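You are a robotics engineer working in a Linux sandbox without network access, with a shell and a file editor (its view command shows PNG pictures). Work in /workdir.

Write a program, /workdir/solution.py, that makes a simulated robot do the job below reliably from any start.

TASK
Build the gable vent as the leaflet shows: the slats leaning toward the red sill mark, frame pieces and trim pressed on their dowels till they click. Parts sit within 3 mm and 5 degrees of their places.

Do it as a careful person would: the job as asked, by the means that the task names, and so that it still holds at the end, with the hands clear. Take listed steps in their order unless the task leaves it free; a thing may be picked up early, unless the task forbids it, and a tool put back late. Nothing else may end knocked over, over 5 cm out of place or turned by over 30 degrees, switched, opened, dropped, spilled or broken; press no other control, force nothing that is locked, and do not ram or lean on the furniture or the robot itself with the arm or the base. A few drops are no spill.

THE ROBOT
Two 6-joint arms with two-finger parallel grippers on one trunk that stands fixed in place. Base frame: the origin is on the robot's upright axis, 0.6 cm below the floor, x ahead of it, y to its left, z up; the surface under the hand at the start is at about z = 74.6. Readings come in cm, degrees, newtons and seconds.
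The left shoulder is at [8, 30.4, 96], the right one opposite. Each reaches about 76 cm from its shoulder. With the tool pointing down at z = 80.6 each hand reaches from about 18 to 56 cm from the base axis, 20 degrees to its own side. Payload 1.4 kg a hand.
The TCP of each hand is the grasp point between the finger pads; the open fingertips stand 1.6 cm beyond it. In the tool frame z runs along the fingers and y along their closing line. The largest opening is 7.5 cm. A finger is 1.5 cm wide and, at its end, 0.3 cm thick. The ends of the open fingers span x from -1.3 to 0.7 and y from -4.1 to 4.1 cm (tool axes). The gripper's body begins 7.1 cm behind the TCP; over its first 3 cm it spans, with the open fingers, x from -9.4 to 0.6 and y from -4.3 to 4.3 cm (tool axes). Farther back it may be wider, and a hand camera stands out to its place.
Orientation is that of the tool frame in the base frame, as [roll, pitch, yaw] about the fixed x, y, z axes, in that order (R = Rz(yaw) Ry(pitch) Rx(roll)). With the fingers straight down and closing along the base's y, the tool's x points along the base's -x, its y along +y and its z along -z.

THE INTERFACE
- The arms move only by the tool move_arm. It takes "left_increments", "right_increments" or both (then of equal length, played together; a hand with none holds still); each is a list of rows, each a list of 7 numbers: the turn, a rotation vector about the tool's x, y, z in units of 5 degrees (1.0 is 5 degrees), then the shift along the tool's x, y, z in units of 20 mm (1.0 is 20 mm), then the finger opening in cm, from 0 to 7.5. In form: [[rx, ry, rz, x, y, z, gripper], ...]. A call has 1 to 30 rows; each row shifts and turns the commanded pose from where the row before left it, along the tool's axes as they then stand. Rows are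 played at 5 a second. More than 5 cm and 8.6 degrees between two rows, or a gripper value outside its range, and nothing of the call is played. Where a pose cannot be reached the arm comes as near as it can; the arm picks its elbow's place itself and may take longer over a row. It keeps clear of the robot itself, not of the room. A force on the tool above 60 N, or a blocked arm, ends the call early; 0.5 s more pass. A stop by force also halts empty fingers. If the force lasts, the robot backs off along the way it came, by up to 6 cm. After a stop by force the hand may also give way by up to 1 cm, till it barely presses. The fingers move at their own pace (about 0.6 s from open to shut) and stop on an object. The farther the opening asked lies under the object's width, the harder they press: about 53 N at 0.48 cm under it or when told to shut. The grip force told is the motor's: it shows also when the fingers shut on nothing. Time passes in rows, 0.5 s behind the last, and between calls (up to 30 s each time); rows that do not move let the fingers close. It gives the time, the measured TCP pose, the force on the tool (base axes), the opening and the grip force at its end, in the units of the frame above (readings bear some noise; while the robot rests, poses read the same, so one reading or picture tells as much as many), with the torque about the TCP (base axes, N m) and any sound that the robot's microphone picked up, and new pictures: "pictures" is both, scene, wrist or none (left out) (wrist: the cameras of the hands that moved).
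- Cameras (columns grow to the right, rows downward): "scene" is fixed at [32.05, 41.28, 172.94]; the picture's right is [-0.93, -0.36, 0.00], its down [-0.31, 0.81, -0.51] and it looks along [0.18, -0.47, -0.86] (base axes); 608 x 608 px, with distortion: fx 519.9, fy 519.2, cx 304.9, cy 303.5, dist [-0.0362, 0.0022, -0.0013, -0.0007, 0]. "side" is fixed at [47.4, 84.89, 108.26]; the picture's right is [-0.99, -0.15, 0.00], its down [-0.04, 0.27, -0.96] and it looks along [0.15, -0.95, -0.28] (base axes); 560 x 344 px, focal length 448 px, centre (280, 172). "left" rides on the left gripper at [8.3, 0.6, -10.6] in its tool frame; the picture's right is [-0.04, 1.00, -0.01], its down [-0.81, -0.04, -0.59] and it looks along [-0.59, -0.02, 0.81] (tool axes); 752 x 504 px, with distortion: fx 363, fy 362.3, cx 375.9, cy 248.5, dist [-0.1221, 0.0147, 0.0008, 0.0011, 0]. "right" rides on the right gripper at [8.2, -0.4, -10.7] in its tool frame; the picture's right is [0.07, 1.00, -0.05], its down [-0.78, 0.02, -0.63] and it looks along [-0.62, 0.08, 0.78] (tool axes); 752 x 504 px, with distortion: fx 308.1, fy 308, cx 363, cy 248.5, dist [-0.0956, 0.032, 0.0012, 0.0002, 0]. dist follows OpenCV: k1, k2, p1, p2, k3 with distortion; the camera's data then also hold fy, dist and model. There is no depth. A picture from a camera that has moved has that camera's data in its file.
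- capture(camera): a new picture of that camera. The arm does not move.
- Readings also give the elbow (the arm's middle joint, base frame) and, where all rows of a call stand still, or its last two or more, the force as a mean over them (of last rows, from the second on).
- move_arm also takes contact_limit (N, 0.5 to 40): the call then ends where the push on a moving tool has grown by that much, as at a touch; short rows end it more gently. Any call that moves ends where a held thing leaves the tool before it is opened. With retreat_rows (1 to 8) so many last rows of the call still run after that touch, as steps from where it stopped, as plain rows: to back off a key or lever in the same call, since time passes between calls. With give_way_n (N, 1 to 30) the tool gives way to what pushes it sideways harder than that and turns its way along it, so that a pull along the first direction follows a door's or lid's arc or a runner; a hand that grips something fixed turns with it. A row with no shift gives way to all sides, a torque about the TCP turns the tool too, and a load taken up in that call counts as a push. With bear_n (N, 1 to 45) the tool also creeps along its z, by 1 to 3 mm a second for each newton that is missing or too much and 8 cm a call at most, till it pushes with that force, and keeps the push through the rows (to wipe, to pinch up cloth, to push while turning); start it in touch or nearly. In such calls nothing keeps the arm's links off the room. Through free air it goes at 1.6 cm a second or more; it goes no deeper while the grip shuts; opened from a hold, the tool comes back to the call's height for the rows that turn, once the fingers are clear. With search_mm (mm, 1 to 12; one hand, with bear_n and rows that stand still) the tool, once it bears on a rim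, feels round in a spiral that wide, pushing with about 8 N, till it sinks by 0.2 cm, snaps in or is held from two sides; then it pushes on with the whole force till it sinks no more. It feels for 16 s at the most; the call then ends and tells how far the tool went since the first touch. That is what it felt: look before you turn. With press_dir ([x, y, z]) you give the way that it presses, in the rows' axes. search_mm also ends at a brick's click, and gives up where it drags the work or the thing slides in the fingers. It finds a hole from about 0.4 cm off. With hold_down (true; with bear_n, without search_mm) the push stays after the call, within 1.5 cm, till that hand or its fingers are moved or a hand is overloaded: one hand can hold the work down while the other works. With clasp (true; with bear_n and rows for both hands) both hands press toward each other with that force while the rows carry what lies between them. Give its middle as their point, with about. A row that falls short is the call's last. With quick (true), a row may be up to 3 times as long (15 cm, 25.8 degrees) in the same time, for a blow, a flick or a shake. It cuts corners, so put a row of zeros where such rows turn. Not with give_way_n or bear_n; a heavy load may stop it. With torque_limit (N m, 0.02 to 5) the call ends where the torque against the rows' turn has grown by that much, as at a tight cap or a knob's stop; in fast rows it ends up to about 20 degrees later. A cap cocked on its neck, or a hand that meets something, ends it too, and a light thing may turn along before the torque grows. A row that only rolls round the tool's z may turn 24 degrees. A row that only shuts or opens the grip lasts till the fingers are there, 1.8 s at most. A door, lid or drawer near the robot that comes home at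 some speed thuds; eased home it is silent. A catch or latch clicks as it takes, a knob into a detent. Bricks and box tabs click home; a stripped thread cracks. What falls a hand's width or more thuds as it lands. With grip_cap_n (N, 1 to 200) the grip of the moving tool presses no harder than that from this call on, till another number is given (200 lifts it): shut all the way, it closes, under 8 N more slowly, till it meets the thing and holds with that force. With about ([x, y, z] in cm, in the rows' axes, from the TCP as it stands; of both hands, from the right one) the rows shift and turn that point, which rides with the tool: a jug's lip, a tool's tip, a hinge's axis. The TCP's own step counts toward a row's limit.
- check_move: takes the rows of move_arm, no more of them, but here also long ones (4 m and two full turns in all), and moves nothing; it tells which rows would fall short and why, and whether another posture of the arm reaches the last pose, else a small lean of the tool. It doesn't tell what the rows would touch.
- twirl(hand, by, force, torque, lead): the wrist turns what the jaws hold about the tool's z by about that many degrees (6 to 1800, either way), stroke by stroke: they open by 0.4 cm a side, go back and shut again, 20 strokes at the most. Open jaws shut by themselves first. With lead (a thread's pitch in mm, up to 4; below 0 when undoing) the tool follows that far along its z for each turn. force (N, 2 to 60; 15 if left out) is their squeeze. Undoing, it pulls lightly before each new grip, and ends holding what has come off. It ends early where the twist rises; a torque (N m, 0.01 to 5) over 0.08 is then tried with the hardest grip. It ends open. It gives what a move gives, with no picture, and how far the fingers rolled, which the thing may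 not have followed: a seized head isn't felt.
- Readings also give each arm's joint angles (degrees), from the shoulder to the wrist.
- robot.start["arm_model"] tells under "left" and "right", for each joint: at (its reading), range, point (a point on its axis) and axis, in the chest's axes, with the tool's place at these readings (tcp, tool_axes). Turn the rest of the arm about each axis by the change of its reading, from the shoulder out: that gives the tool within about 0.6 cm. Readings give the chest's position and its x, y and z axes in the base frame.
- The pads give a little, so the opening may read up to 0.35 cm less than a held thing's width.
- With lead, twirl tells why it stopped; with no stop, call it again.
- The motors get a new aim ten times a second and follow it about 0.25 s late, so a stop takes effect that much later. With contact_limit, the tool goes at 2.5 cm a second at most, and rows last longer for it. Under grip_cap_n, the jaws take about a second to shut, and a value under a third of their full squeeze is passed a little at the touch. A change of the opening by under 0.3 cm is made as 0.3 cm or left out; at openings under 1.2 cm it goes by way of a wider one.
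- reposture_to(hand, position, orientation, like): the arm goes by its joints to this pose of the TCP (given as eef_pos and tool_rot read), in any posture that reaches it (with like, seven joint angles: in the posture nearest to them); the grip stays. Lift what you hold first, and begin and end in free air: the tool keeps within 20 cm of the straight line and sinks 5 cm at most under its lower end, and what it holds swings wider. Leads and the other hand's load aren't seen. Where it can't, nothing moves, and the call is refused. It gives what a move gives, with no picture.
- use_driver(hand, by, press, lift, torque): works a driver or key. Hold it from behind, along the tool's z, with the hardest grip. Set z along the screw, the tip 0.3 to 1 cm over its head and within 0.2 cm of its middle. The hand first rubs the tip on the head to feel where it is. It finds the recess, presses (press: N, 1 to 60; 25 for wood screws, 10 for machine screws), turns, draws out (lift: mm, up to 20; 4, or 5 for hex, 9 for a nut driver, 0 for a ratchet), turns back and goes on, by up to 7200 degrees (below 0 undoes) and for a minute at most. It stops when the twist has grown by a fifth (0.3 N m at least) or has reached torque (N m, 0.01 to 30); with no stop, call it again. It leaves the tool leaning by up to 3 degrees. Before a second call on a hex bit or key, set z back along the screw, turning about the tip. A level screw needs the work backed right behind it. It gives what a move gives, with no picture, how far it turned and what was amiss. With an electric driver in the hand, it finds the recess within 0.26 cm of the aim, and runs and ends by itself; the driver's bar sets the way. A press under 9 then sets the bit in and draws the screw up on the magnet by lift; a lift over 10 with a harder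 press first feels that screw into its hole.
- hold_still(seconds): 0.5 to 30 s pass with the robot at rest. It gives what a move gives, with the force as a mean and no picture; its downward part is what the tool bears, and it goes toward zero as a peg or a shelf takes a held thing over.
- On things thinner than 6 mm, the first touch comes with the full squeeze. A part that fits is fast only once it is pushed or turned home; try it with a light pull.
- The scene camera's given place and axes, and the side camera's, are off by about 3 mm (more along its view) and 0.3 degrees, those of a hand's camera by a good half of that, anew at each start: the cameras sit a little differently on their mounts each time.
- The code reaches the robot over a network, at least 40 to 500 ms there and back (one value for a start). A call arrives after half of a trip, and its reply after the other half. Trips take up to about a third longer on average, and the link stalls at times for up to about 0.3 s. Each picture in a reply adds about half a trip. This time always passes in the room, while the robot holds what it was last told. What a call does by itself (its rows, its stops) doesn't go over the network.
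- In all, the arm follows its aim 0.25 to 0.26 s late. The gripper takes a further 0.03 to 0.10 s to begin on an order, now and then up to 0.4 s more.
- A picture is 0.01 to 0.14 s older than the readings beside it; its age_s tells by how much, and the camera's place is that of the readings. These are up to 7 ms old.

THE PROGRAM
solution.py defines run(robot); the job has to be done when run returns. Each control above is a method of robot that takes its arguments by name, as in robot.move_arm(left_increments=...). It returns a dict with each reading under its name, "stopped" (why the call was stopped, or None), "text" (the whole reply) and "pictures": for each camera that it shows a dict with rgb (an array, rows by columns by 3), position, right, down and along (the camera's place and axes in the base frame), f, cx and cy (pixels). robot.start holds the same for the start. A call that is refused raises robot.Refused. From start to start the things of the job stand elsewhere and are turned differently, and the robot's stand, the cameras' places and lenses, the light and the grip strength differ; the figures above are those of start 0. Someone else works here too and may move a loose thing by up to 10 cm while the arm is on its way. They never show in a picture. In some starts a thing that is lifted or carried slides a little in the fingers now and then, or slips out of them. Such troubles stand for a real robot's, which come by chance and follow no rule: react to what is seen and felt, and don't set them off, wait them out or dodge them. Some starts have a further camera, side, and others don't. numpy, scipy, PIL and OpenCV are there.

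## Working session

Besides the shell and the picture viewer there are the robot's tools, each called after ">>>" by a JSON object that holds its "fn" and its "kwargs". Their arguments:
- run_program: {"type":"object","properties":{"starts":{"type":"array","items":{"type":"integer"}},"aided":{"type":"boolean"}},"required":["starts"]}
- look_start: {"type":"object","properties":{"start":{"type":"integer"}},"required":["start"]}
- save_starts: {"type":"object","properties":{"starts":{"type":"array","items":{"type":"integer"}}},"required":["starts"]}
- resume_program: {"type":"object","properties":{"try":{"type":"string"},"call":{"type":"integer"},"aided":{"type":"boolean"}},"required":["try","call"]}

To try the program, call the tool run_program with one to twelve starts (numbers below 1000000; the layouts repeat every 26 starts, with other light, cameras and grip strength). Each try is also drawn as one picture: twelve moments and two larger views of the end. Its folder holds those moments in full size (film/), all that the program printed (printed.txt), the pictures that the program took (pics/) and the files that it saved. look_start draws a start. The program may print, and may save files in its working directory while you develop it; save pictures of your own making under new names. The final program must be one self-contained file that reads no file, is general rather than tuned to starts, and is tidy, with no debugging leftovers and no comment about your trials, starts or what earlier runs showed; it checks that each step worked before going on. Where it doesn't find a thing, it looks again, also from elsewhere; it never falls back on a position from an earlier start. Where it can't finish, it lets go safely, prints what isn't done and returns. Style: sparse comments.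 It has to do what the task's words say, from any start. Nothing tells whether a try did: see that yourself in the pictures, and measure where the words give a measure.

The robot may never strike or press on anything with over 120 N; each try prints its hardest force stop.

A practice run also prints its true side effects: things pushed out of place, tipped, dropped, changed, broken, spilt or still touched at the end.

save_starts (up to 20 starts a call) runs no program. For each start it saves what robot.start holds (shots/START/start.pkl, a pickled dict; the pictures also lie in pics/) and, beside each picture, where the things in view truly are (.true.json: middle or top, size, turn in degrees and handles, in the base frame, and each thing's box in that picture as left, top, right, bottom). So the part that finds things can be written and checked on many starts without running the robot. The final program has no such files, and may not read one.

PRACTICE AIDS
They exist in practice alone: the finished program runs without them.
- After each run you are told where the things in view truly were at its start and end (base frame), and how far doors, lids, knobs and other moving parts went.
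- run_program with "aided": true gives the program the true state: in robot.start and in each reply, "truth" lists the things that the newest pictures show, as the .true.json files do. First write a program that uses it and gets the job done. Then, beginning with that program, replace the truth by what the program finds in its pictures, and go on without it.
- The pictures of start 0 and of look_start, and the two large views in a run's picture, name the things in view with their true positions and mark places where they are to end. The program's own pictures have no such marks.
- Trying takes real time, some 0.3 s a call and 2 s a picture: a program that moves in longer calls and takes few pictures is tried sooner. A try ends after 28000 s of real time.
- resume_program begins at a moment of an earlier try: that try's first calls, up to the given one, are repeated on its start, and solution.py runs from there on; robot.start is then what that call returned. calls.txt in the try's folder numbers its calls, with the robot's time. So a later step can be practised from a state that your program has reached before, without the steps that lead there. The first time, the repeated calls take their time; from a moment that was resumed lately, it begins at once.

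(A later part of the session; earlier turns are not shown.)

```bash
cd /workdir && cat src/f_finding.py
```

```text
# ---------------------------------------------------------------- finding what has no place yet

WORK_AREA = np.array([(15, -75), (81, 75)])
BEARINGS = 24
FLAT = ("frame", "board")
HALF_TURNS = np.array([np.eye(4), *(turn(axis, 180) for axis in "zxy")])


class Clues:
    """A picture's straight edges, and coarse maps of where an edge has a material on one side."""

    def __init__(self, view):
        self.view, self.material, self.layers, self.unexplained = view, None, None, np.ones_like(view.blocked)
        colour = view.rgb * view.gain @ OPPONENT.T
        colour = np.dstack([np.sqrt(colour[..., 0]) * 16, 128 + colour[..., 1:] * 4e4 / view.light[..., None]])
        finder = cv2.createLineSegmentDetector(cv2.LSD_REFINE_STD, 0.6)
        found = [finder.detect(layer)[0] for layer in cv2.split(np.clip(colour, 0, 255).astype(np.uint8))]
        ends = np.vstack([np.zeros((0, 2, 2)), *(f.reshape(-1, 2, 2) for f in found if f is not None)])
        self.ends = ends[(norm(ends[:, 1] - ends[:, 0]) > 22) & view.free(ends.mean(1))]
        a = np.radians(np.arange(BEARINGS) * 360 / BEARINGS)
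        self.ways, self.edges = np.c_[np.cos(a), np.sin(a)].astype(np.float32), []
        gx, gy = (cv2.resize(np.float32(g), None, fx=0.5, fy=0.5, interpolation=cv2.INTER_AREA) for g in view.slopes)
        xx, xy, yy = ((u * v).sum(-1) for u, v in ((gx, gx), (gx, gy), (gy, gy)))
        for c, s in self.ways[:BEARINGS // 2]:
            across = abs(c * c * xx + 2 * c * s * xy + s * s * yy)
            clear = np.maximum(np.sqrt(across) - 2.5 * np.sqrt(abs(xx + yy - across)) - 1.2 * view.grain, 0)
            self.edges.append(np.uint8(255 * clear / (clear + 0.01 * view.light[::2, ::2])))

    def map(self, material):
        if material != self.material:
            like, layers = np.float32(likeness(material, np.float32(self.view.rgb * self.view.gain))), []
            for way, edges in zip(self.ways, 2 * self.edges):
                inner, outer = (cv2.warpAffine(like, np.c_[2 * np.eye(2), 0.5 + step * way], edges.shape[::-1],
                                               flags=cv2.WARP_INVERSE_MAP | cv2.INTER_LINEAR) for step in (2.5, -4))
                # Lines that are printed on the leaflet have white on both sides.
                layer = cv2.dilate(np.uint8(edges * inner * (1 - 0.7 * outer * (material == "white"))), np.ones((3, 3)))
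                layers.append(cv2.blur(layer, (3, 3)))
            self.material, self.layers = material, np.array(layers)
        return self.layers

    def explain(self, things):
        self.unexplained[:] = 1
        for thing in things:
            for uv in self.view.project(outline(self.view, thing, [t for t in things if t is not thing], 2)[0]):
                cv2.circle(self.unexplained, np.rint(uv).astype(int).tolist(), 3, 0, -1)

    def support(self, material, uv, inward):
        u, v = np.moveaxis(np.clip(uv, 0, self.view.size - 1).astype(int), -1, 0)
        bearing = np.rint(heading(inward) * BEARINGS / 360).astype(int) % BEARINGS
        return self.map(material)[bearing, v // 2, u // 2] * self.unexplained[v, u] / 255

    def rays(self, material):
        """Rays to both ends of the edges that no known thing explains; seen from above, the material is on their right."""
        view, ends = self.view, np.vstack([self.ends, self.ends[:, ::-1]])
        run = ends[:, 1] - ends[:, 0]
        spots = ends[:, :1] + np.linspace(0.1, 0.9, 9)[:, None] * run[:, None]
        like = view.likeness(material, spots + 2.5 * unit(run[:, None, ::-1] * (-1, 1))).mean(1)
        return view.rays(ends[(like > 0.5) & (lookup(self.unexplained, spots).mean(1) > 0.4)])


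def at_height(view, rays, height):
    return view.eye + rays * ((height - view.eye[2]) / np.minimum(rays[..., 2], -0.05))[..., None]


def along_edges(ends, length, step):
    """Poses with y along each edge, at every place where a longer edge of this length could have its middle."""
    run, middle = ends[:, 1] - ends[:, 0], ends.mean(1)
    inside = ((middle[:, :2] > WORK_AREA[0]) & (middle[:, :2] < WORK_AREA[1])).all(1)
    shifts = np.arange(-30, 31) * step
    i, k = np.nonzero((inside & (norm(run) > length / 4))[:, None] & (abs(shifts) < (length - norm(run)[:, None]) / 2 + step))
    poses, y = shift(middle[i] + unit(run[i]) * shifts[k, None]), unit(run[i])
    x = unit(np.cross(y, Z))
    poses[:, :3, :3] = np.stack([x, y, np.cross(x, y)], -1)
    return poses


class Finder:
    def __init__(self, world, views):
        self.world, self.views, self.clues = world, views, [Clues(view) for view in views]

    def level_guesses(self, material, half, heights, attitudes):
        poses = []
        for clues in self.clues:
            rays = clues.rays(material)
            for attitude, height in itertools.product(attitudes, heights):
                w, l, h = abs(attitude[:3, :3] @ half)
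                edges = along_edges(at_height(clues.view, rays, self.world.table + height + 2 * h), 2 * l, 0.6)
                poses.append(edges @ shift((w, 0, -h)) @ attitude)
        return np.concatenate(poses)

    def slanted_guesses(self, material, half):
        heights = self.world.table + grid(*[np.arange(0, 12, 0.4)] * 2)
        lines, merits = [], []

        def merit_of(ends):
            run, merit, seen = ends[:, :, 1] - ends[:, :, 0], 0, 0.5
            for other in (c for c in self.clues if c is not clues):
                uv = other.view.project(ends[:, :, :1] + np.linspace(0.1, 0.9, 5)[:, None] * run[:, :, None])
                side, free = (uv[:, :, -1:] - uv[:, :, :1])[..., ::-1] * (-1, 1), other.view.free(uv)
                merit = merit + np.maximum(*((other.support(material, uv, k * side) * free).mean(-1) for k in (-1, 1)))
                seen = seen + free.mean(-1)
            return merit / seen * np.sqrt(norm(run)) * (norm(run) < 2 * half[1] + 0.5) * (abs(unit(run)[..., 2]) < 0.75)

        for clues in self.clues:
            ends = at_height(clues.view, clues.rays(material)[:, None], heights)
            merit = in_batches(merit_of, ends, 20)
            best = np.argsort(-merit, 1)[:, :3]
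            lines += list(np.take_along_axis(ends, best[..., None, None], 1).reshape(-1, 2, 3))
            merits += list(np.take_along_axis(merit, best, 1).ravel())
        edges = along_edges(np.reshape(lines, (-1, 2, 3))[np.argsort(merits)[-150:]], 2 * half[1], 0.8)
        rolls = turn("y", np.arange(0, 360, 15))[:, None] @ shift(half * [(1, 0, -1), (-1, 0, -1)])
        poses = (edges[:, None] @ rolls.reshape(-1, 4, 4)).reshape(-1, 4, 4)
        return poses[poses[:, 2, 3] - abs(poses[:, 2, :3]) @ half > self.world.table - 0.5][-80000:]

    def rank(self, material, half, poses, things):
        """Orders poses of a box by how well the pictures bear it out."""
        def colour_match(some):
            core, like, seen = apply(some, grid((-0.6, 0.6), (-0.85, -0.3, 0.3, 0.85), [0]) * half), 0, 0.3
            for view in self.views:
                uv = view.project(core)
                like, seen = like + (view.likeness(material, uv) * view.free(uv)).mean(1), seen + view.free(uv).mean(1)
            for thing in things:
                like = like * (box_distance(apply(inv(thing.pose), core), thing.shape.boxes[:1]).min(1) > -0.1)
            return like / seen

        def edge_match(some):
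            met, total = 0, 60
            for clues, k, (s, t) in itertools.product(self.clues, range(3), grid((-1, 1), (-1, 1))):
                view, (along, u, v) = clues.view, np.roll(np.eye(3), -k, 0) * [[1], [s], [t]]
                count = int(half[k] / 1.2) + 1
                spots = (u + v + (np.arange(count)[:, None] * 2 + 1 - count) / count * along) * half
                uv = view.project(apply(some, np.vstack([spots, (u + v - along) * half, (u + v + along) * half, 0 * Z])))
                run = uv[:, -2] - uv[:, -3]
                inward = run[:, ::-1] * (-1, 1)
                inward *= np.sign((inward * (uv[:, -1] - uv[:, 0])).sum(1, keepdims=True))
                eye = apply(inv(some), view.eye[None])[:, 0] - spots[0]
                weight = (np.maximum(eye @ u, eye @ v) > 0) * np.minimum(norm(run), 300) ** 0.7 / count
                weight = view.free(uv[:, :-3]) * weight[:, None]
                met = met + (weight * clues.support(material, uv[:, :-3], inward[:, None])).sum(1)
                total = total + weight.sum(1)
            return met / total

        like = in_batches(colour_match, poses, 5000)
        index = np.argsort(-like)[:min((like > 0.2).sum(), 40000)]
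        return poses[index[np.argsort(-in_batches(edge_match, poses[index], 5000) * np.sqrt(like[index]))]]

    def guesses(self, kind, slanted):
        """Distinct likely poses, the best first."""
        world, shape = self.world, self.world.shapes[kind]
        material, half, top, things = shape.material, shape.half, 0, [b.at(b.pose) for b in world.known()]
        for clues in self.clues:
            clues.explain(things)
        if kind == "frame":
            material, half, top = "screen", np.array([*WINDOW, 0.01]) * world.size, shape.half[2]
        if kind in FLAT:
            poses = self.level_guesses(material, half, [2 * top], turn("z", (0, 90)))
        elif slanted:
            poses = self.slanted_guesses(material, half)
        else:
            poses = self.level_guesses(material, half, (0, 2 * BOARD[2] * world.size), turn("y", (0, 90)))
        poses = self.rank(material, half, poses, things) @ shift(-top * Z)
        for distance in [0.9] * 3 + [6] * 7:
            if len(poses):
                yield poses[0]
                off = abs(apply(inv(poses[0]) @ poses, CORNERS * half)) - half
                poses = poses[abs(off).max((1, 2)) > distance]

    def judge(self, thing, looseness, **options):
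        """Fits a guess; gives the evidence for it, its grade from 0 to 1, and the thing."""
        world, others = self.world, [b.at(b.pose) for b in self.world.known()]
        size_error = 0.6 * norm(world.belief.root(world.rows[:1])[0])
        errors = (0.05, 0.05, 1.5, 0.4, 0.4, 0.03, size_error) if thing.kind in FLAT else (2, 2, 1.5, 0.3, 0.3, 0.25)
        fit = Fit(self.views, [thing], others, looseness * np.diag(errors), **options)
        thing, grade = Thing(thing.kind, thing.shape.scaled(1 + fit.growth), fit.pose), fit.quality
        for material, points, enough in thing.shape.patches:
            points = apply(thing.pose, points * thing.shape.half)
            like = np.concatenate([v.likeness(material, v.project(points))[v.sees(points, others)] for v in self.views])
            grade *= min((like.sum() + enough) / (len(like) + 1.5) / enough, 1)
        inner = apply(thing.pose, np.vstack([thing.shape.hull * (k, 0.95, k) for k in (1, 0.3)]))
        overlap = -world.clearance(inner[None], 0, others)[0, 1:].min(initial=inner[:, 2].min() - world.table)
        core = apply(thing.pose, thing.shape.hull * (0, 0.9, 0.6))
        shared = world.clearance(core[:, None], 0, [other for other in others if other.kind == thing.kind])[:, 1:] < 0.1
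        grade *= ramp(overlap, 0.75, 0.25) * ramp(shared.any(1).mean(), 0.6, 0.2)
        return (grade - 0.3) * fit.count, grade, thing

    def best_way_round(self, kinds, thing):
        options, upright = [], 0.3 if self.world.edge is None else 0.08  # parts are laid out upright, but fall any way
        for kind in kinds:
            shape = thing.shape if kind == thing.kind else self.world.shapes[kind]
            for pose in thing.pose @ (HALF_TURNS[:2] if kind in FLAT else HALF_TURNS[::len(shape.flips)]):
                evidence, grade, turned = self.judge(Thing(kind, shape, pose), 0.6, draws=400, spacing=4)
                options.append((evidence + upright * abs(evidence) * pose[2, 2], grade, turned))
        return max(options, key=lambda o: o[0])[1:]

    def find(self, kinds, least, slanted=False):
        """Gives places to the missing bodies of these kinds, which share one outline; tells whether it found any."""
        world, found = self.world, False
        while missing := [b for b in world.bodies if b.kind in kinds and b.local is None]:
            poses = [p for odd in {False, slanted} for p in self.guesses(kinds[0], odd)]
            if world.edge is not None and world.frame.local is not None:
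                poses += [world.seat_pose(seat) for seat in leaflet() if seat.kind in kinds]
            options = [self.judge(missing[0].at(pose), 1, draws=600, spacing=9) for pose in poses]
            options = sorted(options, key=lambda o: -o[1] * np.sqrt(max(o[0], 1)))[:2]
            options = [self.best_way_round({b.kind for b in missing}, thing) for _, _, thing in options]
            grade, thing = max(options, key=lambda o: o[0], default=(0, None))
            if grade < least:
                break
            body, found = next(b for b in missing if b.kind == thing.kind), True
            world.correct((world.size * (thing.shape.half[1] / body.shape.half[1] - 1), 0))
            body.put(max(thing.pose @ body.shape.flips, key=lambda T: T[2, 2]), 1, 0.7 if len(self.views) == 1 else 0.15)
            body.right_way_up = max(body.pose[2, 2], 0)
            if body.kind in FLAT:
                world.lay_flat(body)
        return found

    def table_edge(self):
        """The table's near edge: its inward normal and its distance from the robot."""
        angle, distance = grid(np.radians(np.arange(-25, 25, 0.3)), np.arange(12, 42, 0.3)).T
        lines = np.c_[np.cos(angle), np.sin(angle), distance]
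        inland = np.min([lines @ (*b.middle[:2], -1) for b in self.world.known(*self.world.parts)], 0)
        lines = lines[inland >= min(10, inland.max())]
        normals = lines[:, None] * (1, 1, 0)
        points = normals * lines[:, None, 2:] + np.cross(Z, normals) * np.arange(-60, 61, 4)[:, None] + self.world.table * Z
        met, total = 0, 15
        for clues in self.clues:
            uv = clues.view.project(points)
            free = clues.view.free(uv)
            met = met + (clues.support("any", uv, np.gradient(uv, axis=1)[..., ::-1] * (-1, 1)) * free).sum(1)
            total = total + free.sum(1)
        return lines[np.argmax(met / total)]
```

```bash
cd /workdir && cat src/i_survey.py; cat t_b0.py; cat /tmp/m.py
```

```text
# ---------------------------------------------------------------- keeping track of the things

SLANTS = unit(np.array([(-1, 0, 1.5), (0, 1, 1.5), (0, -1, 1.5), (1, 0, 1.5)]))
SEEN = 0.43
SEARCHES = [(["frame"], 0.5), (["board"], 0.3), (["left jamb", "right jamb"], 0.56), (["slat"], 0.56), (["long trim"], 0.56),
            (["rail"], 0.56), (["short trim"], 0.56)]


def evidence(bodies, views):
    return sum((view.met.get(body, 0) for view in views for body in bodies), np.zeros((2, 2)))


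def gone(bodies, views):
    met = evidence(bodies, views)
    return met[0, 1] > 25 and agreement(met) < SEEN


class Surveyor(Rig):
    surveyed = False

    def tour(self, points, count):
        """Pictures of points from all sides, so many by each free hand."""
        normals, points = np.tile(SLANTS, (len(points), 1)), np.repeat(points, len(SLANTS), 0)
        views, seen, free = [], np.zeros(len(points)), [arm for arm in self.arms.values() if not arm.held]
        for arm in free:
            own = points[:, 1] * SIDE[arm.side] > (points[:, 1] * SIDE[arm.side]).max() - 130 / len(free)
            for _ in range(count):
                seen[own] = self.watch(arm, points[own], normals[own], 15, seen[own])
                views += self.look(arm.side)
            self.park(arm)
        return views

    def find_frame(self):
        world = self.world
        for attempt in range(6):
            for view in self.tour(self.table_points(), 1) if attempt > 3 else self.look("scene"):
                Finder(world, [view]).find(["frame"], 0.42)
            if world.frame.local is not None:
                return
            for arm in self.arms.values():
                self.travel(arm, arm.rest + (RANDOM.uniform(-35, 35), 0, 0, 0, 0, 0))
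        raise Mishap("the frame is nowhere to be seen")

    def table_points(self):
        return grid(range(26, 75, 8), range(-64, 65, 8), [self.world.table + 2])

    def mistrust(self, place):
        """Allows that the loose things round a place have been nudged."""
        for body in self.world.known(self.world.frame):
            if body.parent is None and norm((body.middle - place)[:2]) < 45:
                body.doubt((0, 0, 2), (0.7, 0.7, 0), np.eye(4))

    def survey(self, near=None):
        """Looks round a place, and over the whole table if that isn't enough, for all that has no place or has left it."""
        world, views = self.world, []
        self.park()
        if world.frame.local is None:
            self.find_frame()
            views += self.look("scene") + self.tour(apply(world.frame.pose, world.frame.shape.dowels * 1.3), 1)
            world.balance_colours(views)
        else:
            views += self.look("scene")
        if near is not None:
            self.mistrust(near)
            views += self.tour(near * (1, 1, 0) + grid((-10, 0, 10), (-10, 0, 10), [world.table + 2]), 2)
            self.take_stock(views)
        for again in (False, True):
            if near is None and not again or any(body.local is None for body in (world.frame, *world.parts)):
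                self.take_stock(views[:3] + self.tour(self.table_points(), 4))
        self.surveyed = True

    def trace_on_table(self, base, views):
        moves = grid(*[range(-12, 13, 4)] * 2, range(-30, 31, 15))
        starts = shift(moves * (1, 1, 0)) @ base.pose @ turn("z", moves[:, 2])
        return self.world.trace(views, base, starts, 0.52, (0.1, 0.1, 5), (1.5, 1.5, 0.1))

    def take_stock(self, views):
        world, frame = self.world, self.world.frame
        world.balance_colours(views)
        vent = world.stack(frame)
        if len(vent) > 1 and (gone(vent, views) or gone([frame], views)):  # the jambs also match one slot off
            if not any(self.trace_on_table(frame, [view]) for view in views[:4]) and gone(vent, views):
                raise Mishap("the vent isn't where it was")
        for body in world.known():
            loose = not body.fixed and not isinstance(body.parent, Arm) and len(world.stack(body)) == 1
            double = any(other.kind == body.kind and norm(other.middle - body.middle) < 0.6 for other in world.known(body))
            if loose and (double or gone([body], views)):
                body.forget()
        finder = Finder(world, views)
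        world.study(views)
        for slanted in (False, True):
            for kinds, least in SEARCHES:
                if finder.find(kinds, least - 0.08 * slanted, slanted):
                    world.study(views)
        for body in world.known():
            world.set_right(views, body)
        if frame.local is None:
            raise Mishap("the frame is nowhere to be seen")
        world.set_sill(views)
        if world.edge is None:
            world.edge = finder.table_edge()
        for board in world.known(frame, *world.parts):
            world.homes.setdefault(board, board.middle)
        world.farthest = max(world.farthest, *(apply(b.pose, b.shape.hull)[:, 0].max() + 2 for b in world.known()))

    def confirm(self, body, *cameras):
        views = self.look(*cameras, focus=body)
        grade = agreement(evidence([body], views))
        if isinstance(body.parent, Arm) and grade < SEEN + 0.08:
            hand, slips = body.parent.pose, grid((-3, -1.5, 0, 1.5, 3), range(-45, 46, 15), (0, 1.2))
            starts = hand @ shift(slips * Z) @ turn("y", slips[:, 1]) @ body.local @ shift(slips[:, :1] * Y)
            if self.world.trace(views, body, starts, max(grade + 0.14, SEEN + 0.04), (1.5, 6, 1.5), (0.6, 0.15, 0.6), hand):
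                views = self.look(*cameras, focus=body)
        if agreement(evidence(self.world.stack(body), views)) < SEEN:
            raise Mishap(f"the {body.kind} isn't where it should be", body.middle)
        if self.world.set_right(views, body):
            raise Mishap(f"the {body.kind} is the other way up", body.middle)
        return views


def _p(self,seat):
    if self.world.edge is None: self.survey()
Job.persist=_p
import numpy as np
# end truth of batch 049: frame, 5 slats, left jamb, right jamb, 2 rails, 2 long trims, 2 short trims (x y z yaw)
D={521:"40.2 -2.2 75 -6;41.1 6 77.4 -6;40.7 1.9 77.4 -6;40.2 -2.2 77.4 174;39.9 -6.3 77.4 174;39.4 -10.4 77.4 174;32 -1.4 78 -6;48.4 -3 78 -6;41.4 9.7 78 174;39 -14.1 78 174;48.7 -3 80.7 174;31.7 -1.3 80.7 -6;41.4 9.7 80.7 174;39 -14.1 80.7 174",
522:"40.7 5.2 76 -6;41.6 13.1 78.3 -6;41.2 9.2 78.3 -6;40.8 5.2 78.3 174;40.3 1.3 78.3 -6;39.8 -2.7 78.3 -6;32.8 6.1 78.9 -6;48.6 4.3 78.9 -7;42 16.7 78.9 173;39.4 -6.3 78.9 -6;48.9 4.3 81.4 174;32.5 6.1 81.4 -7;42 16.7 81.4 -7;39.4 -6.3 81.4 174",
524:"40.6 -1.9 76.1 172;40 -6 78.4 -8;40.6 -1.9 78.4 172;41.6 6.2 78.4 172;41.2 2.1 78.4 172;39.4 -10 78.4 -8;48.7 -3 79 172;32.5 -0.8 79 172;39 -13.7 79 172;42.2 9.9 79 -8;49 -3 81.7 -8;32.2 -0.7 81.7 -8;39 -13.7 81.7 172;42.2 9.9 81.7 -8",
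526:"40.1 -0.8 75.9 93;31.5 -1.3 78.4 93;35.8 -1 78.4 93;44.3 -0.6 78.4 93;48.6 -0.3 78.4 93;40 -0.7 78.4 93;40.6 -9.3 79 93;39.6 7.8 79 93;27.7 -1.5 79 -86;52.5 -0.1 79 -87;39.6 8.1 81.7 94;40.6 -9.6 81.7 93;27.7 -1.5 81.7 93;52.5 -0.1 81.7 93",
528:"43 -8.2 75.8 -97;51.4 -9.2 78.3 -97;47.2 -8.8 78.3 -97;43 -8.1 78.3 -97;38.8 -7.6 78.3 -97;34.5 -7.2 78.3 83;44 0.2 78.9 -97;41.9 -16.7 78.9 -97;55.3 -9.7 78.9 -97;30.7 -6.7 78.9 83;44 0.5 81.6 83;41.9 -17 81.6 -97;55.3 -9.7 81.6 -97;30.7 -6.7 81.6 83",
530:"42.7 4.9 74.3 -65;50.3 8.6 76.7 -65;46.5 6.7 76.7 -65;42.6 5 76.7 -65;38.8 3.2 76.7 115;35.1 1.2 76.7 -65;39.1 12.5 77.3 -65;46.3 -2.7 77.3 -65;53.7 10.1 77.3 115;31.6 -0.4 77.3 -65;46.4 -3 80.1 -65;38.9 12.7 80.1 115;53.7 10.1 80.1 -65;31.6 -0.4 80.1 -65",
532:"41.3 -1 74.5 -74;49.3 1.3 76.9 106;45.3 0.2 76.9 106;41.3 -0.9 76.9 106;37.3 -2.1 76.9 106;33.3 -3.3 76.9 -74;39 7 77.5 -74;43.6 -9 77.5 -74;52.9 2.3 77.5 106;29.7 -4.3 77.5 106;39 7.3 80.2 106;43.7 -9.3 80.2 106;29.7 -4.3 80.2 -74;52.9 2.3 80.2 106",
534:"43.3 -3.8 75.9 -91;51.4 -4 78.2 89;47.4 -3.9 78.2 89;43.3 -3.7 78.2 89;39.3 -3.7 78.2 89;35.3 -3.7 78.2 -91;43.5 4.2 78.8 -91;43.1 -11.9 78.8 -91;55 -4.1 78.8 89;31.6 -3.6 78.8 -91;43.5 4.5 81.4 89;43.1 -12.2 81.4 89;55 -4.1 81.4 89;31.6 -3.6 81.4 -91",
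538:"40.6 2.4 75.6 -67;48.5 5.7 78 113;44.5 4 78 113;40.6 2.4 78 -67;36.6 0.8 78 -67;32.7 -0.9 78 -67;37.3 10.3 78.7 -68;43.8 -5.6 78.7 -67;52.1 7.1 78.7 113;29 -2.4 78.7 -67;44 -5.8 81.4 -68;37.2 10.6 81.4 112;52.1 7.1 81.4 112;29 -2.4 81.4 -68",
541:"44 2.2 75.4 -68;51.7 5.3 77.8 112;47.9 3.7 77.8 112;44 2.2 77.8 -68;40.2 0.7 77.8 -68;36.4 -0.9 77.8 -68;41 9.9 78.4 -68;47.1 -5.5 78.4 -68;32.9 -2.3 78.4 112;55.2 6.6 78.4 112;40.9 10.1 81.1 112;47.2 -5.8 81.1 -68;55.2 6.6 81.1 112;32.9 -2.3 81.1 -68"}
import sys; sys.path.insert(0,'/workdir')
from lib import leaflet,turn
K=['slat']*5+['left jamb','right jamb']+['rail']*2+['long trim']*2+['short trim']*2
for s,t in D.items():
    A=np.array([r.split() for r in t.split(';')],float); L=(A[1:,:3]-A[0,:3])@turn('z',A[:,3][0])[:3,:3]
    size=np.linalg.norm(A[8,:3]-A[9,:3])/2/11.71
    E=np.array([min((p-q.place*size for q in leaflet() if q.kind==k),key=np.linalg.norm) for p,k in zip(L,K)])*10
    yaw=abs((A[1:,3]-A[0,3]+90)%180-90).max(); jy=abs((A[6:8,3]-A[0,3]+180)%360-180).max()
    print(s,f'size {size:.3f} | dowelled worst {np.linalg.norm(E[5:],axis=1).max():.1f} mm | slats sideways {np.linalg.norm(E[:5,:2],axis=1).max():.1f} mm, height vs jamb middle {E[:5,2].min():.1f}..{E[:5,2].max():.1f} | yaw {yaw:.0f} jamb yaw {jy:.0f}')
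```

```bash
cd /workdir && cat build.py && cat dev.py && cat hook.py && cat dv.py && cat ck.py
```

```text
import glob,sys
src=''.join(open(f).read() for f in sorted(glob.glob('/workdir/src/*.py')))
open('/workdir/lib.py','w').write(src)
if len(sys.argv)>1:
    open('/workdir/solution.py','w').write(src.rstrip()+'\n' if sys.argv[1]=='final' else src+''.join(open(f).read() for f in sys.argv[1:]))
import pickle,time,os
np.set_printoptions(precision=2,suppress=True,linewidth=200)
REC=open('rec.pkl','wb');LOG=open('log.txt','w');DEPTH_=[0];CALLS=[0];T0=time.time()
import builtins
def log(*a): builtins.print(f'{CALLS[0]:3d}'+' '*DEPTH_[0],*a,file=LOG,flush=True)
def brief(a):
    if isinstance(a,Arm): return a.side[0].upper()
    if isinstance(a,Body): return f'{a.kind}@{np.round(a.middle).astype(int) if a.local is not None else None}'
    if isinstance(a,Seat): return '>'+a.name
    if isinstance(a,Grasp): return f'G({a.arm.side[0]} c{a.cost:.1f} {a.x.round(1)})'
    if isinstance(a,(float,np.floating)): return f'{a:.2f}'
    if isinstance(a,(bool,np.bool_,str)): return str(a)
    if isinstance(a,tuple): return ' '.join(map(brief,a))
    return ''
def trace(cls,*names):
    for n in names:
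        if not hasattr(cls,n): continue
        def w(self,*a,_f=getattr(cls,n),_n=n,**k):
            if cls is not Planner: log(_n,brief(a))
            DEPTH_[0]+=1;t=time.process_time()
            try: r=_f(self,*a,**k)
            except Mishap as e:
                if not hasattr(e,'told'): log('MISHAP',e);e.told=1
                raise
            finally: DEPTH_[0]-=1
            if cls is Planner: log(_n,brief(a),'->',brief(r),f'{time.process_time()-t:.1f}s')
            return r
        setattr(cls,n,w)
_gi=Grasp.__init__
def gi(self,arm,handle,x,cost): _gi(self,arm,handle,x,cost);self.x=x
Grasp.__init__=gi
def overlay(v,things):
    im=v.rgb[...,::-1].copy();cv2.drawContours(im,cv2.findContours(v.blocked,1,1)[0],-1,(120,0,0),1)
    for t in things:
        col={'left jamb':(255,0,0),'right jamb':(0,0,255),'rail':(255,0,255),'slat':(0,255,0),'frame':(255,255,0),'board':(0,255,255)}.get(t.kind,(255,100,0))
        for p in v.project(outline(v,t,[o for o in things if o is not t],6)[0]): cv2.circle(im,tuple(np.rint(p*16).astype(int).tolist()),9,col,-1,cv2.LINE_AA,4)
    return im
_st=World.study;os.makedirs('ov',exist_ok=True)
def st(self,views,focus=None):
    l0=focus and focus.local;_st(self,views,focus)
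    for v in views:
        n=v.arm.side[0] if v.arm else 's'
        log('see',n,' '.join(f'{b.kind[:2].upper() if b is focus else b.kind[:2]}{q*100:.0f}/{c:.0f}' for b,(q,c) in ((b,(agreement(m),m[0,1])) for b,m in v.met.items()) if c>100 or q<.45 and c>30 or b is focus or b.kind=='frame'),between(np.eye(4),inv(l0)@focus.local) if focus and v is views[-1] else '')
        cv2.imwrite(f'ov/{CALLS[0]:03d}{n}.jpg',overlay(v,[b.at(b.pose) for b in self.known()]))
World.study=st
Body.grade=0
class Spy:
    def __init__(s,robot): s.r=robot;s.start=robot.start;s.Refused=robot.Refused;s.truth=robot.start.get('truth');s.keys=set(robot.start)|{'left_mean force','right_mean force'}
    def __getattr__(s,n):
        if n[0]=='_': raise AttributeError(n)
        def f(**k):
            r=getattr(s.r,n)(**k);CALLS[0]+=1
            pickle.dump((CALLS[0],n,k,{a:b for a,b in r.items() if a!='pictures'}),REC);REC.flush()
            if n=='capture': s.truth=r.get('truth')
            for key in r:
                if key not in s.keys and key not in('taken','stops so far') and 'allow a turn' not in key or key=='stopped' and r[key]: log('!!',key,':',str(r[key])[:200])
            return r
        return f
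trace(Planner,'frame_grasp','sign_grasp')
trace(Job,*[n for n in vars(Job) if n[0]!='_' and n not in('withdraw','slide','feed','poise','touch','let_go','check','occupant','persist','build','secure','insert','oversee')])
trace(Surveyor,'survey','take_stock')
def report(w):
    import sys;sys.path.insert(0,'/workdir');import dv,tr
    T,sz=dv.from_truth(tr.truth(int(os.getcwd().split('start')[-1])%26));o='';ft=[x for x in T if x.kind=='frame'][0];off=w.frame.middle-ft.middle
    for b in w.bodies:
        if b.local is None: o+=f' [{b.kind} NONE]';continue
        x=min((x for x in T if x.kind==b.kind),key=lambda x:norm(x.middle-b.middle),default=b)
        d=norm(x.middle+off-b.middle);a=min(apart(b.pose@f,x.pose)[1] for f in b.shape.flips)
        o+=f' {b.kind[:2]}{b.grade*100:.0f}'+(f'({d:.1f},{a:.0f}/{getattr(x,"tilt",0):.0f})' if d>.7 or abs(a-getattr(x,"tilt",0))>4 else '')
    return f'sz{w.size-sz:+.3f} off{off} edge{w.edge}'+o
def true_of(job,kind,near):
    N={'screened back frame':'frame','cedar slat':'slat','frame rail':'rail'}
    T=[t for t in job.robot.truth or [] if N.get(t['name'],t['name'])==kind]
    t=min(T,key=lambda t:norm(np.array(t['centre'])-near),default=None)
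    return t and (t['centre'],t['yaw'],t['tilt'])
def checkpoint(job,name):
    r,job.robot=job.robot,None;pickle.dump(job,open(f'ck_{CALLS[0]}.pkl','wb'));job.robot=r;log('CHECKPOINT',name)
class _P(pickle.Pickler):
    def persistent_id(s,o):
        if isinstance(o,type) and globals().get(o.__name__) is o and o.__module__==Job.__module__: return o.__name__
class _U(pickle.Unpickler):
    def persistent_load(s,n): return globals()[n]
def checkpoint(job,name,*extra):
    r,job.robot=job.robot,None;_P(open(f'ck_{CALLS[0]}.pkl','wb')).dump((job,*extra));job.robot=r;log('CHECKPOINT',name)
def restore(robot,f):
    job,*extra=_U(open(f,'rb')).load();job.robot=Spy(robot);return (job,*extra)
_se=Rig.settle
def se(self,*a,**k):
    c=CALLS[0];e=_se(self,*a,**k);log(f'settle {e:.2f}/{a[2]} in {CALLS[0]-c}');return e
Rig.settle=se
_he=Fitting.heights
def he(self):
    import sys;log('offs' if sys._getframe(1).f_code.co_name=='insert' else 'felt',*self.offsets());return _he(self)
Fitting.heights=he
def guarded(f):
    def g(robot):
        try: f(robot)
        except Exception:
            import traceback;log('CRASH',traceback.format_exc()[-700:])
    return g
_fi=Job.persist
def fi(self,*a):
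    if self.world.edge is not None: checkpoint(self,a[0].name)
    _fi(self,*a)
    if a: log('truth',true_of(self,a[0].kind,a[0].part.middle),true_of(self,'frame',0))
Job.persist=fi
_bf=Job.bring_frame
def bf(self):
    if not hasattr(self,'rep'): self.rep=1;log(report(self.world));checkpoint(self,'surveyed')
    _bf(self);f=self.world.frame;log('FRAME',f'{f.middle[0]:.0f},{f.middle[1]:.0f},{heading(f.pose[:2,0]):.0f}')
Job.bring_frame=bf
_sg=Planner.seating
def sg(self,*a):
    import sys;r=_sg(self,*a)
    if sys._getframe(1).f_code.co_name=='get_ready' or r[0]>NO: log(f'seating {r[0]:.1f} rel {r[2]}')
    return r
Planner.seating=sg
_tr=World.trace
def tr_(self,v,b,*a):
    l=b.local;r=_tr(self,v,b,*a);log('TRACE',r,between(np.eye(4),inv(l)@b.local));return r
World.trace=tr_
_fd=Finder.find
def fd(self,*a):
    k=self.world.known();r=_fd(self,*a)
    if self.world.edge is not None:
        for b in self.world.known(*k): log('found',brief(b),f'{b.grade:.2f}',b.pose[2,:3])
    return r
Finder.find=fd
def print(*a):
    if not isinstance(a[0],Mishap): log('PRINT',*a)
_run=run
@guarded
def run(robot):
    _run(Spy(robot));import resource;log(f'END {time.time()-T0:.0f}s {time.process_time():.0f}cpu MB',resource.getrusage(0).ru_maxrss//1024)
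_gt=Rig.go_through
def gt(self,arm,stops):
    _f=self.follow;n=[0]
    def f(a,p):
        _f(a,p);n[0]+=1;d=a.q+a.lag+a.weight(a.q)-a.aim
        if abs(d).max()>1.6: log('adrift',n[0],d,a.q.round())
    self.follow=f
    try: _gt(self,arm,stops)
    finally: del self.follow
Rig.go_through=gt
import zlib,io
os.makedirs('st',exist_ok=True);_IN=[0]
def dumper(cls,n):
    f=getattr(cls,n)
    def w(self,*a,**k):
        if not _IN[0]:
            for arm in self.arms.values(): arm.lens.rgb=arm.lens.light=arm.lens.slopes=None
            r,p,self.robot,self.reply=self.robot,self.reply,None,None;b=io.BytesIO();_P(b).dump((self,n,a));self.robot,self.reply=r,p
            open(f'st/{CALLS[0]:04d}.z','wb').write(zlib.compress(b.getvalue(),1))
        _IN[0]+=1
        try: return f(self,*a,**k)
        finally: _IN[0]-=1
    setattr(cls,n,w)
dumper(Job,'check');dumper(Surveyor,'confirm')
import os;os.environ['OPENBLAS_NUM_THREADS']='1'
import json,pickle,glob,time
from lib import *
from scipy.optimize import least_squares
from mont import mont
np.set_printoptions(precision=2,suppress=True,linewidth=170)
def pic(f):
    c=json.load(open(f+'.json'));c['rgb']=cv2.imread(f+'.png')[...,::-1].copy();return c
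def load(f): return View(pic(f))
def draw(v,things,others=(),k=1,crop=False,sp=5,mask=True):
    im=v.rgb[...,::-1].copy()
    if mask: im[v.blocked>0]=im[v.blocked>0]//2+np.uint8([70,0,0])
    im=cv2.resize(im,None,fx=k,fy=k,interpolation=cv2.INTER_CUBIC);al=[]
    for i,t in enumerate(things):
        uv=(v.project(outline(v,t,[o for o in (*things,*others) if o is not t],sp/k)[0])+.5)*k-.5;al+=list(uv)
        col={'left jamb':(255,0,0),'right jamb':(0,0,255),'rail':(255,0,255),'slat':(0,255,0),'frame':(255,255,0),'board':(0,255,255),'sign':(0,255,255)}.get(t.kind,(255,100,0))
        for p in uv: cv2.circle(im,tuple(np.rint(p*16).astype(int)),12,col,-1,cv2.LINE_AA,4)
    if crop and al:
        a=np.maximum(np.min(al,0)-20,0).astype(int);b=(np.max(al,0)+20).astype(int);im=im[a[1]:b[1],a[0]:b[0]]
    return im
NAMES={'screened back frame':'frame','cedar slat':'slat','frame rail':'rail','slat board':'board','jamb board':'board'}
def from_truth(T,s=None):
    if s is None: s=[t for t in T if t['name'][:3]=='scr'][0]['size'][1]/28
    S={k:v.scaled(s) for k,v in SHAPES.items()};out=[]
    for t in T:
        k=NAMES.get(t['name'],t['name'])
        if k not in S: continue
        P=shift(t['centre'])@turn('z',t['yaw']+(90 if k in('rail','slat','short trim') else 0))
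        if t['tilt']<45:
            if k in('frame','rail','left jamb','right jamb'): P=P@shift((0,0,-.51*s))
            if k=='board': P=P@shift((0,0,-1.95*s))@turn('z',180*(P[0,1]<0))
        th=Thing(k,S[k],P);th.tilt=t['tilt'];out.append(th)
    return out,s
def rec(d):
    f=open(d+'/rec.pkl','rb');out=[]
    while 1:
        try: out.append(pickle.load(f))
        except Exception: return out
from dv import *
import lib,sys
class U(pickle.Unpickler):
    def persistent_load(s,n): return getattr(lib,n)
def ck(run,s,n=None):
    fs=sorted(glob.glob(f'runs/{run}_start{s}/ck_*.pkl'),key=lambda f:(f[:9],-int(f.split('ck_')[1][:-4])))
    return U(open(f'runs/{run}_start{s}/ck_{n}.pkl' if n else fs[-1],'rb')).load()[0]
```

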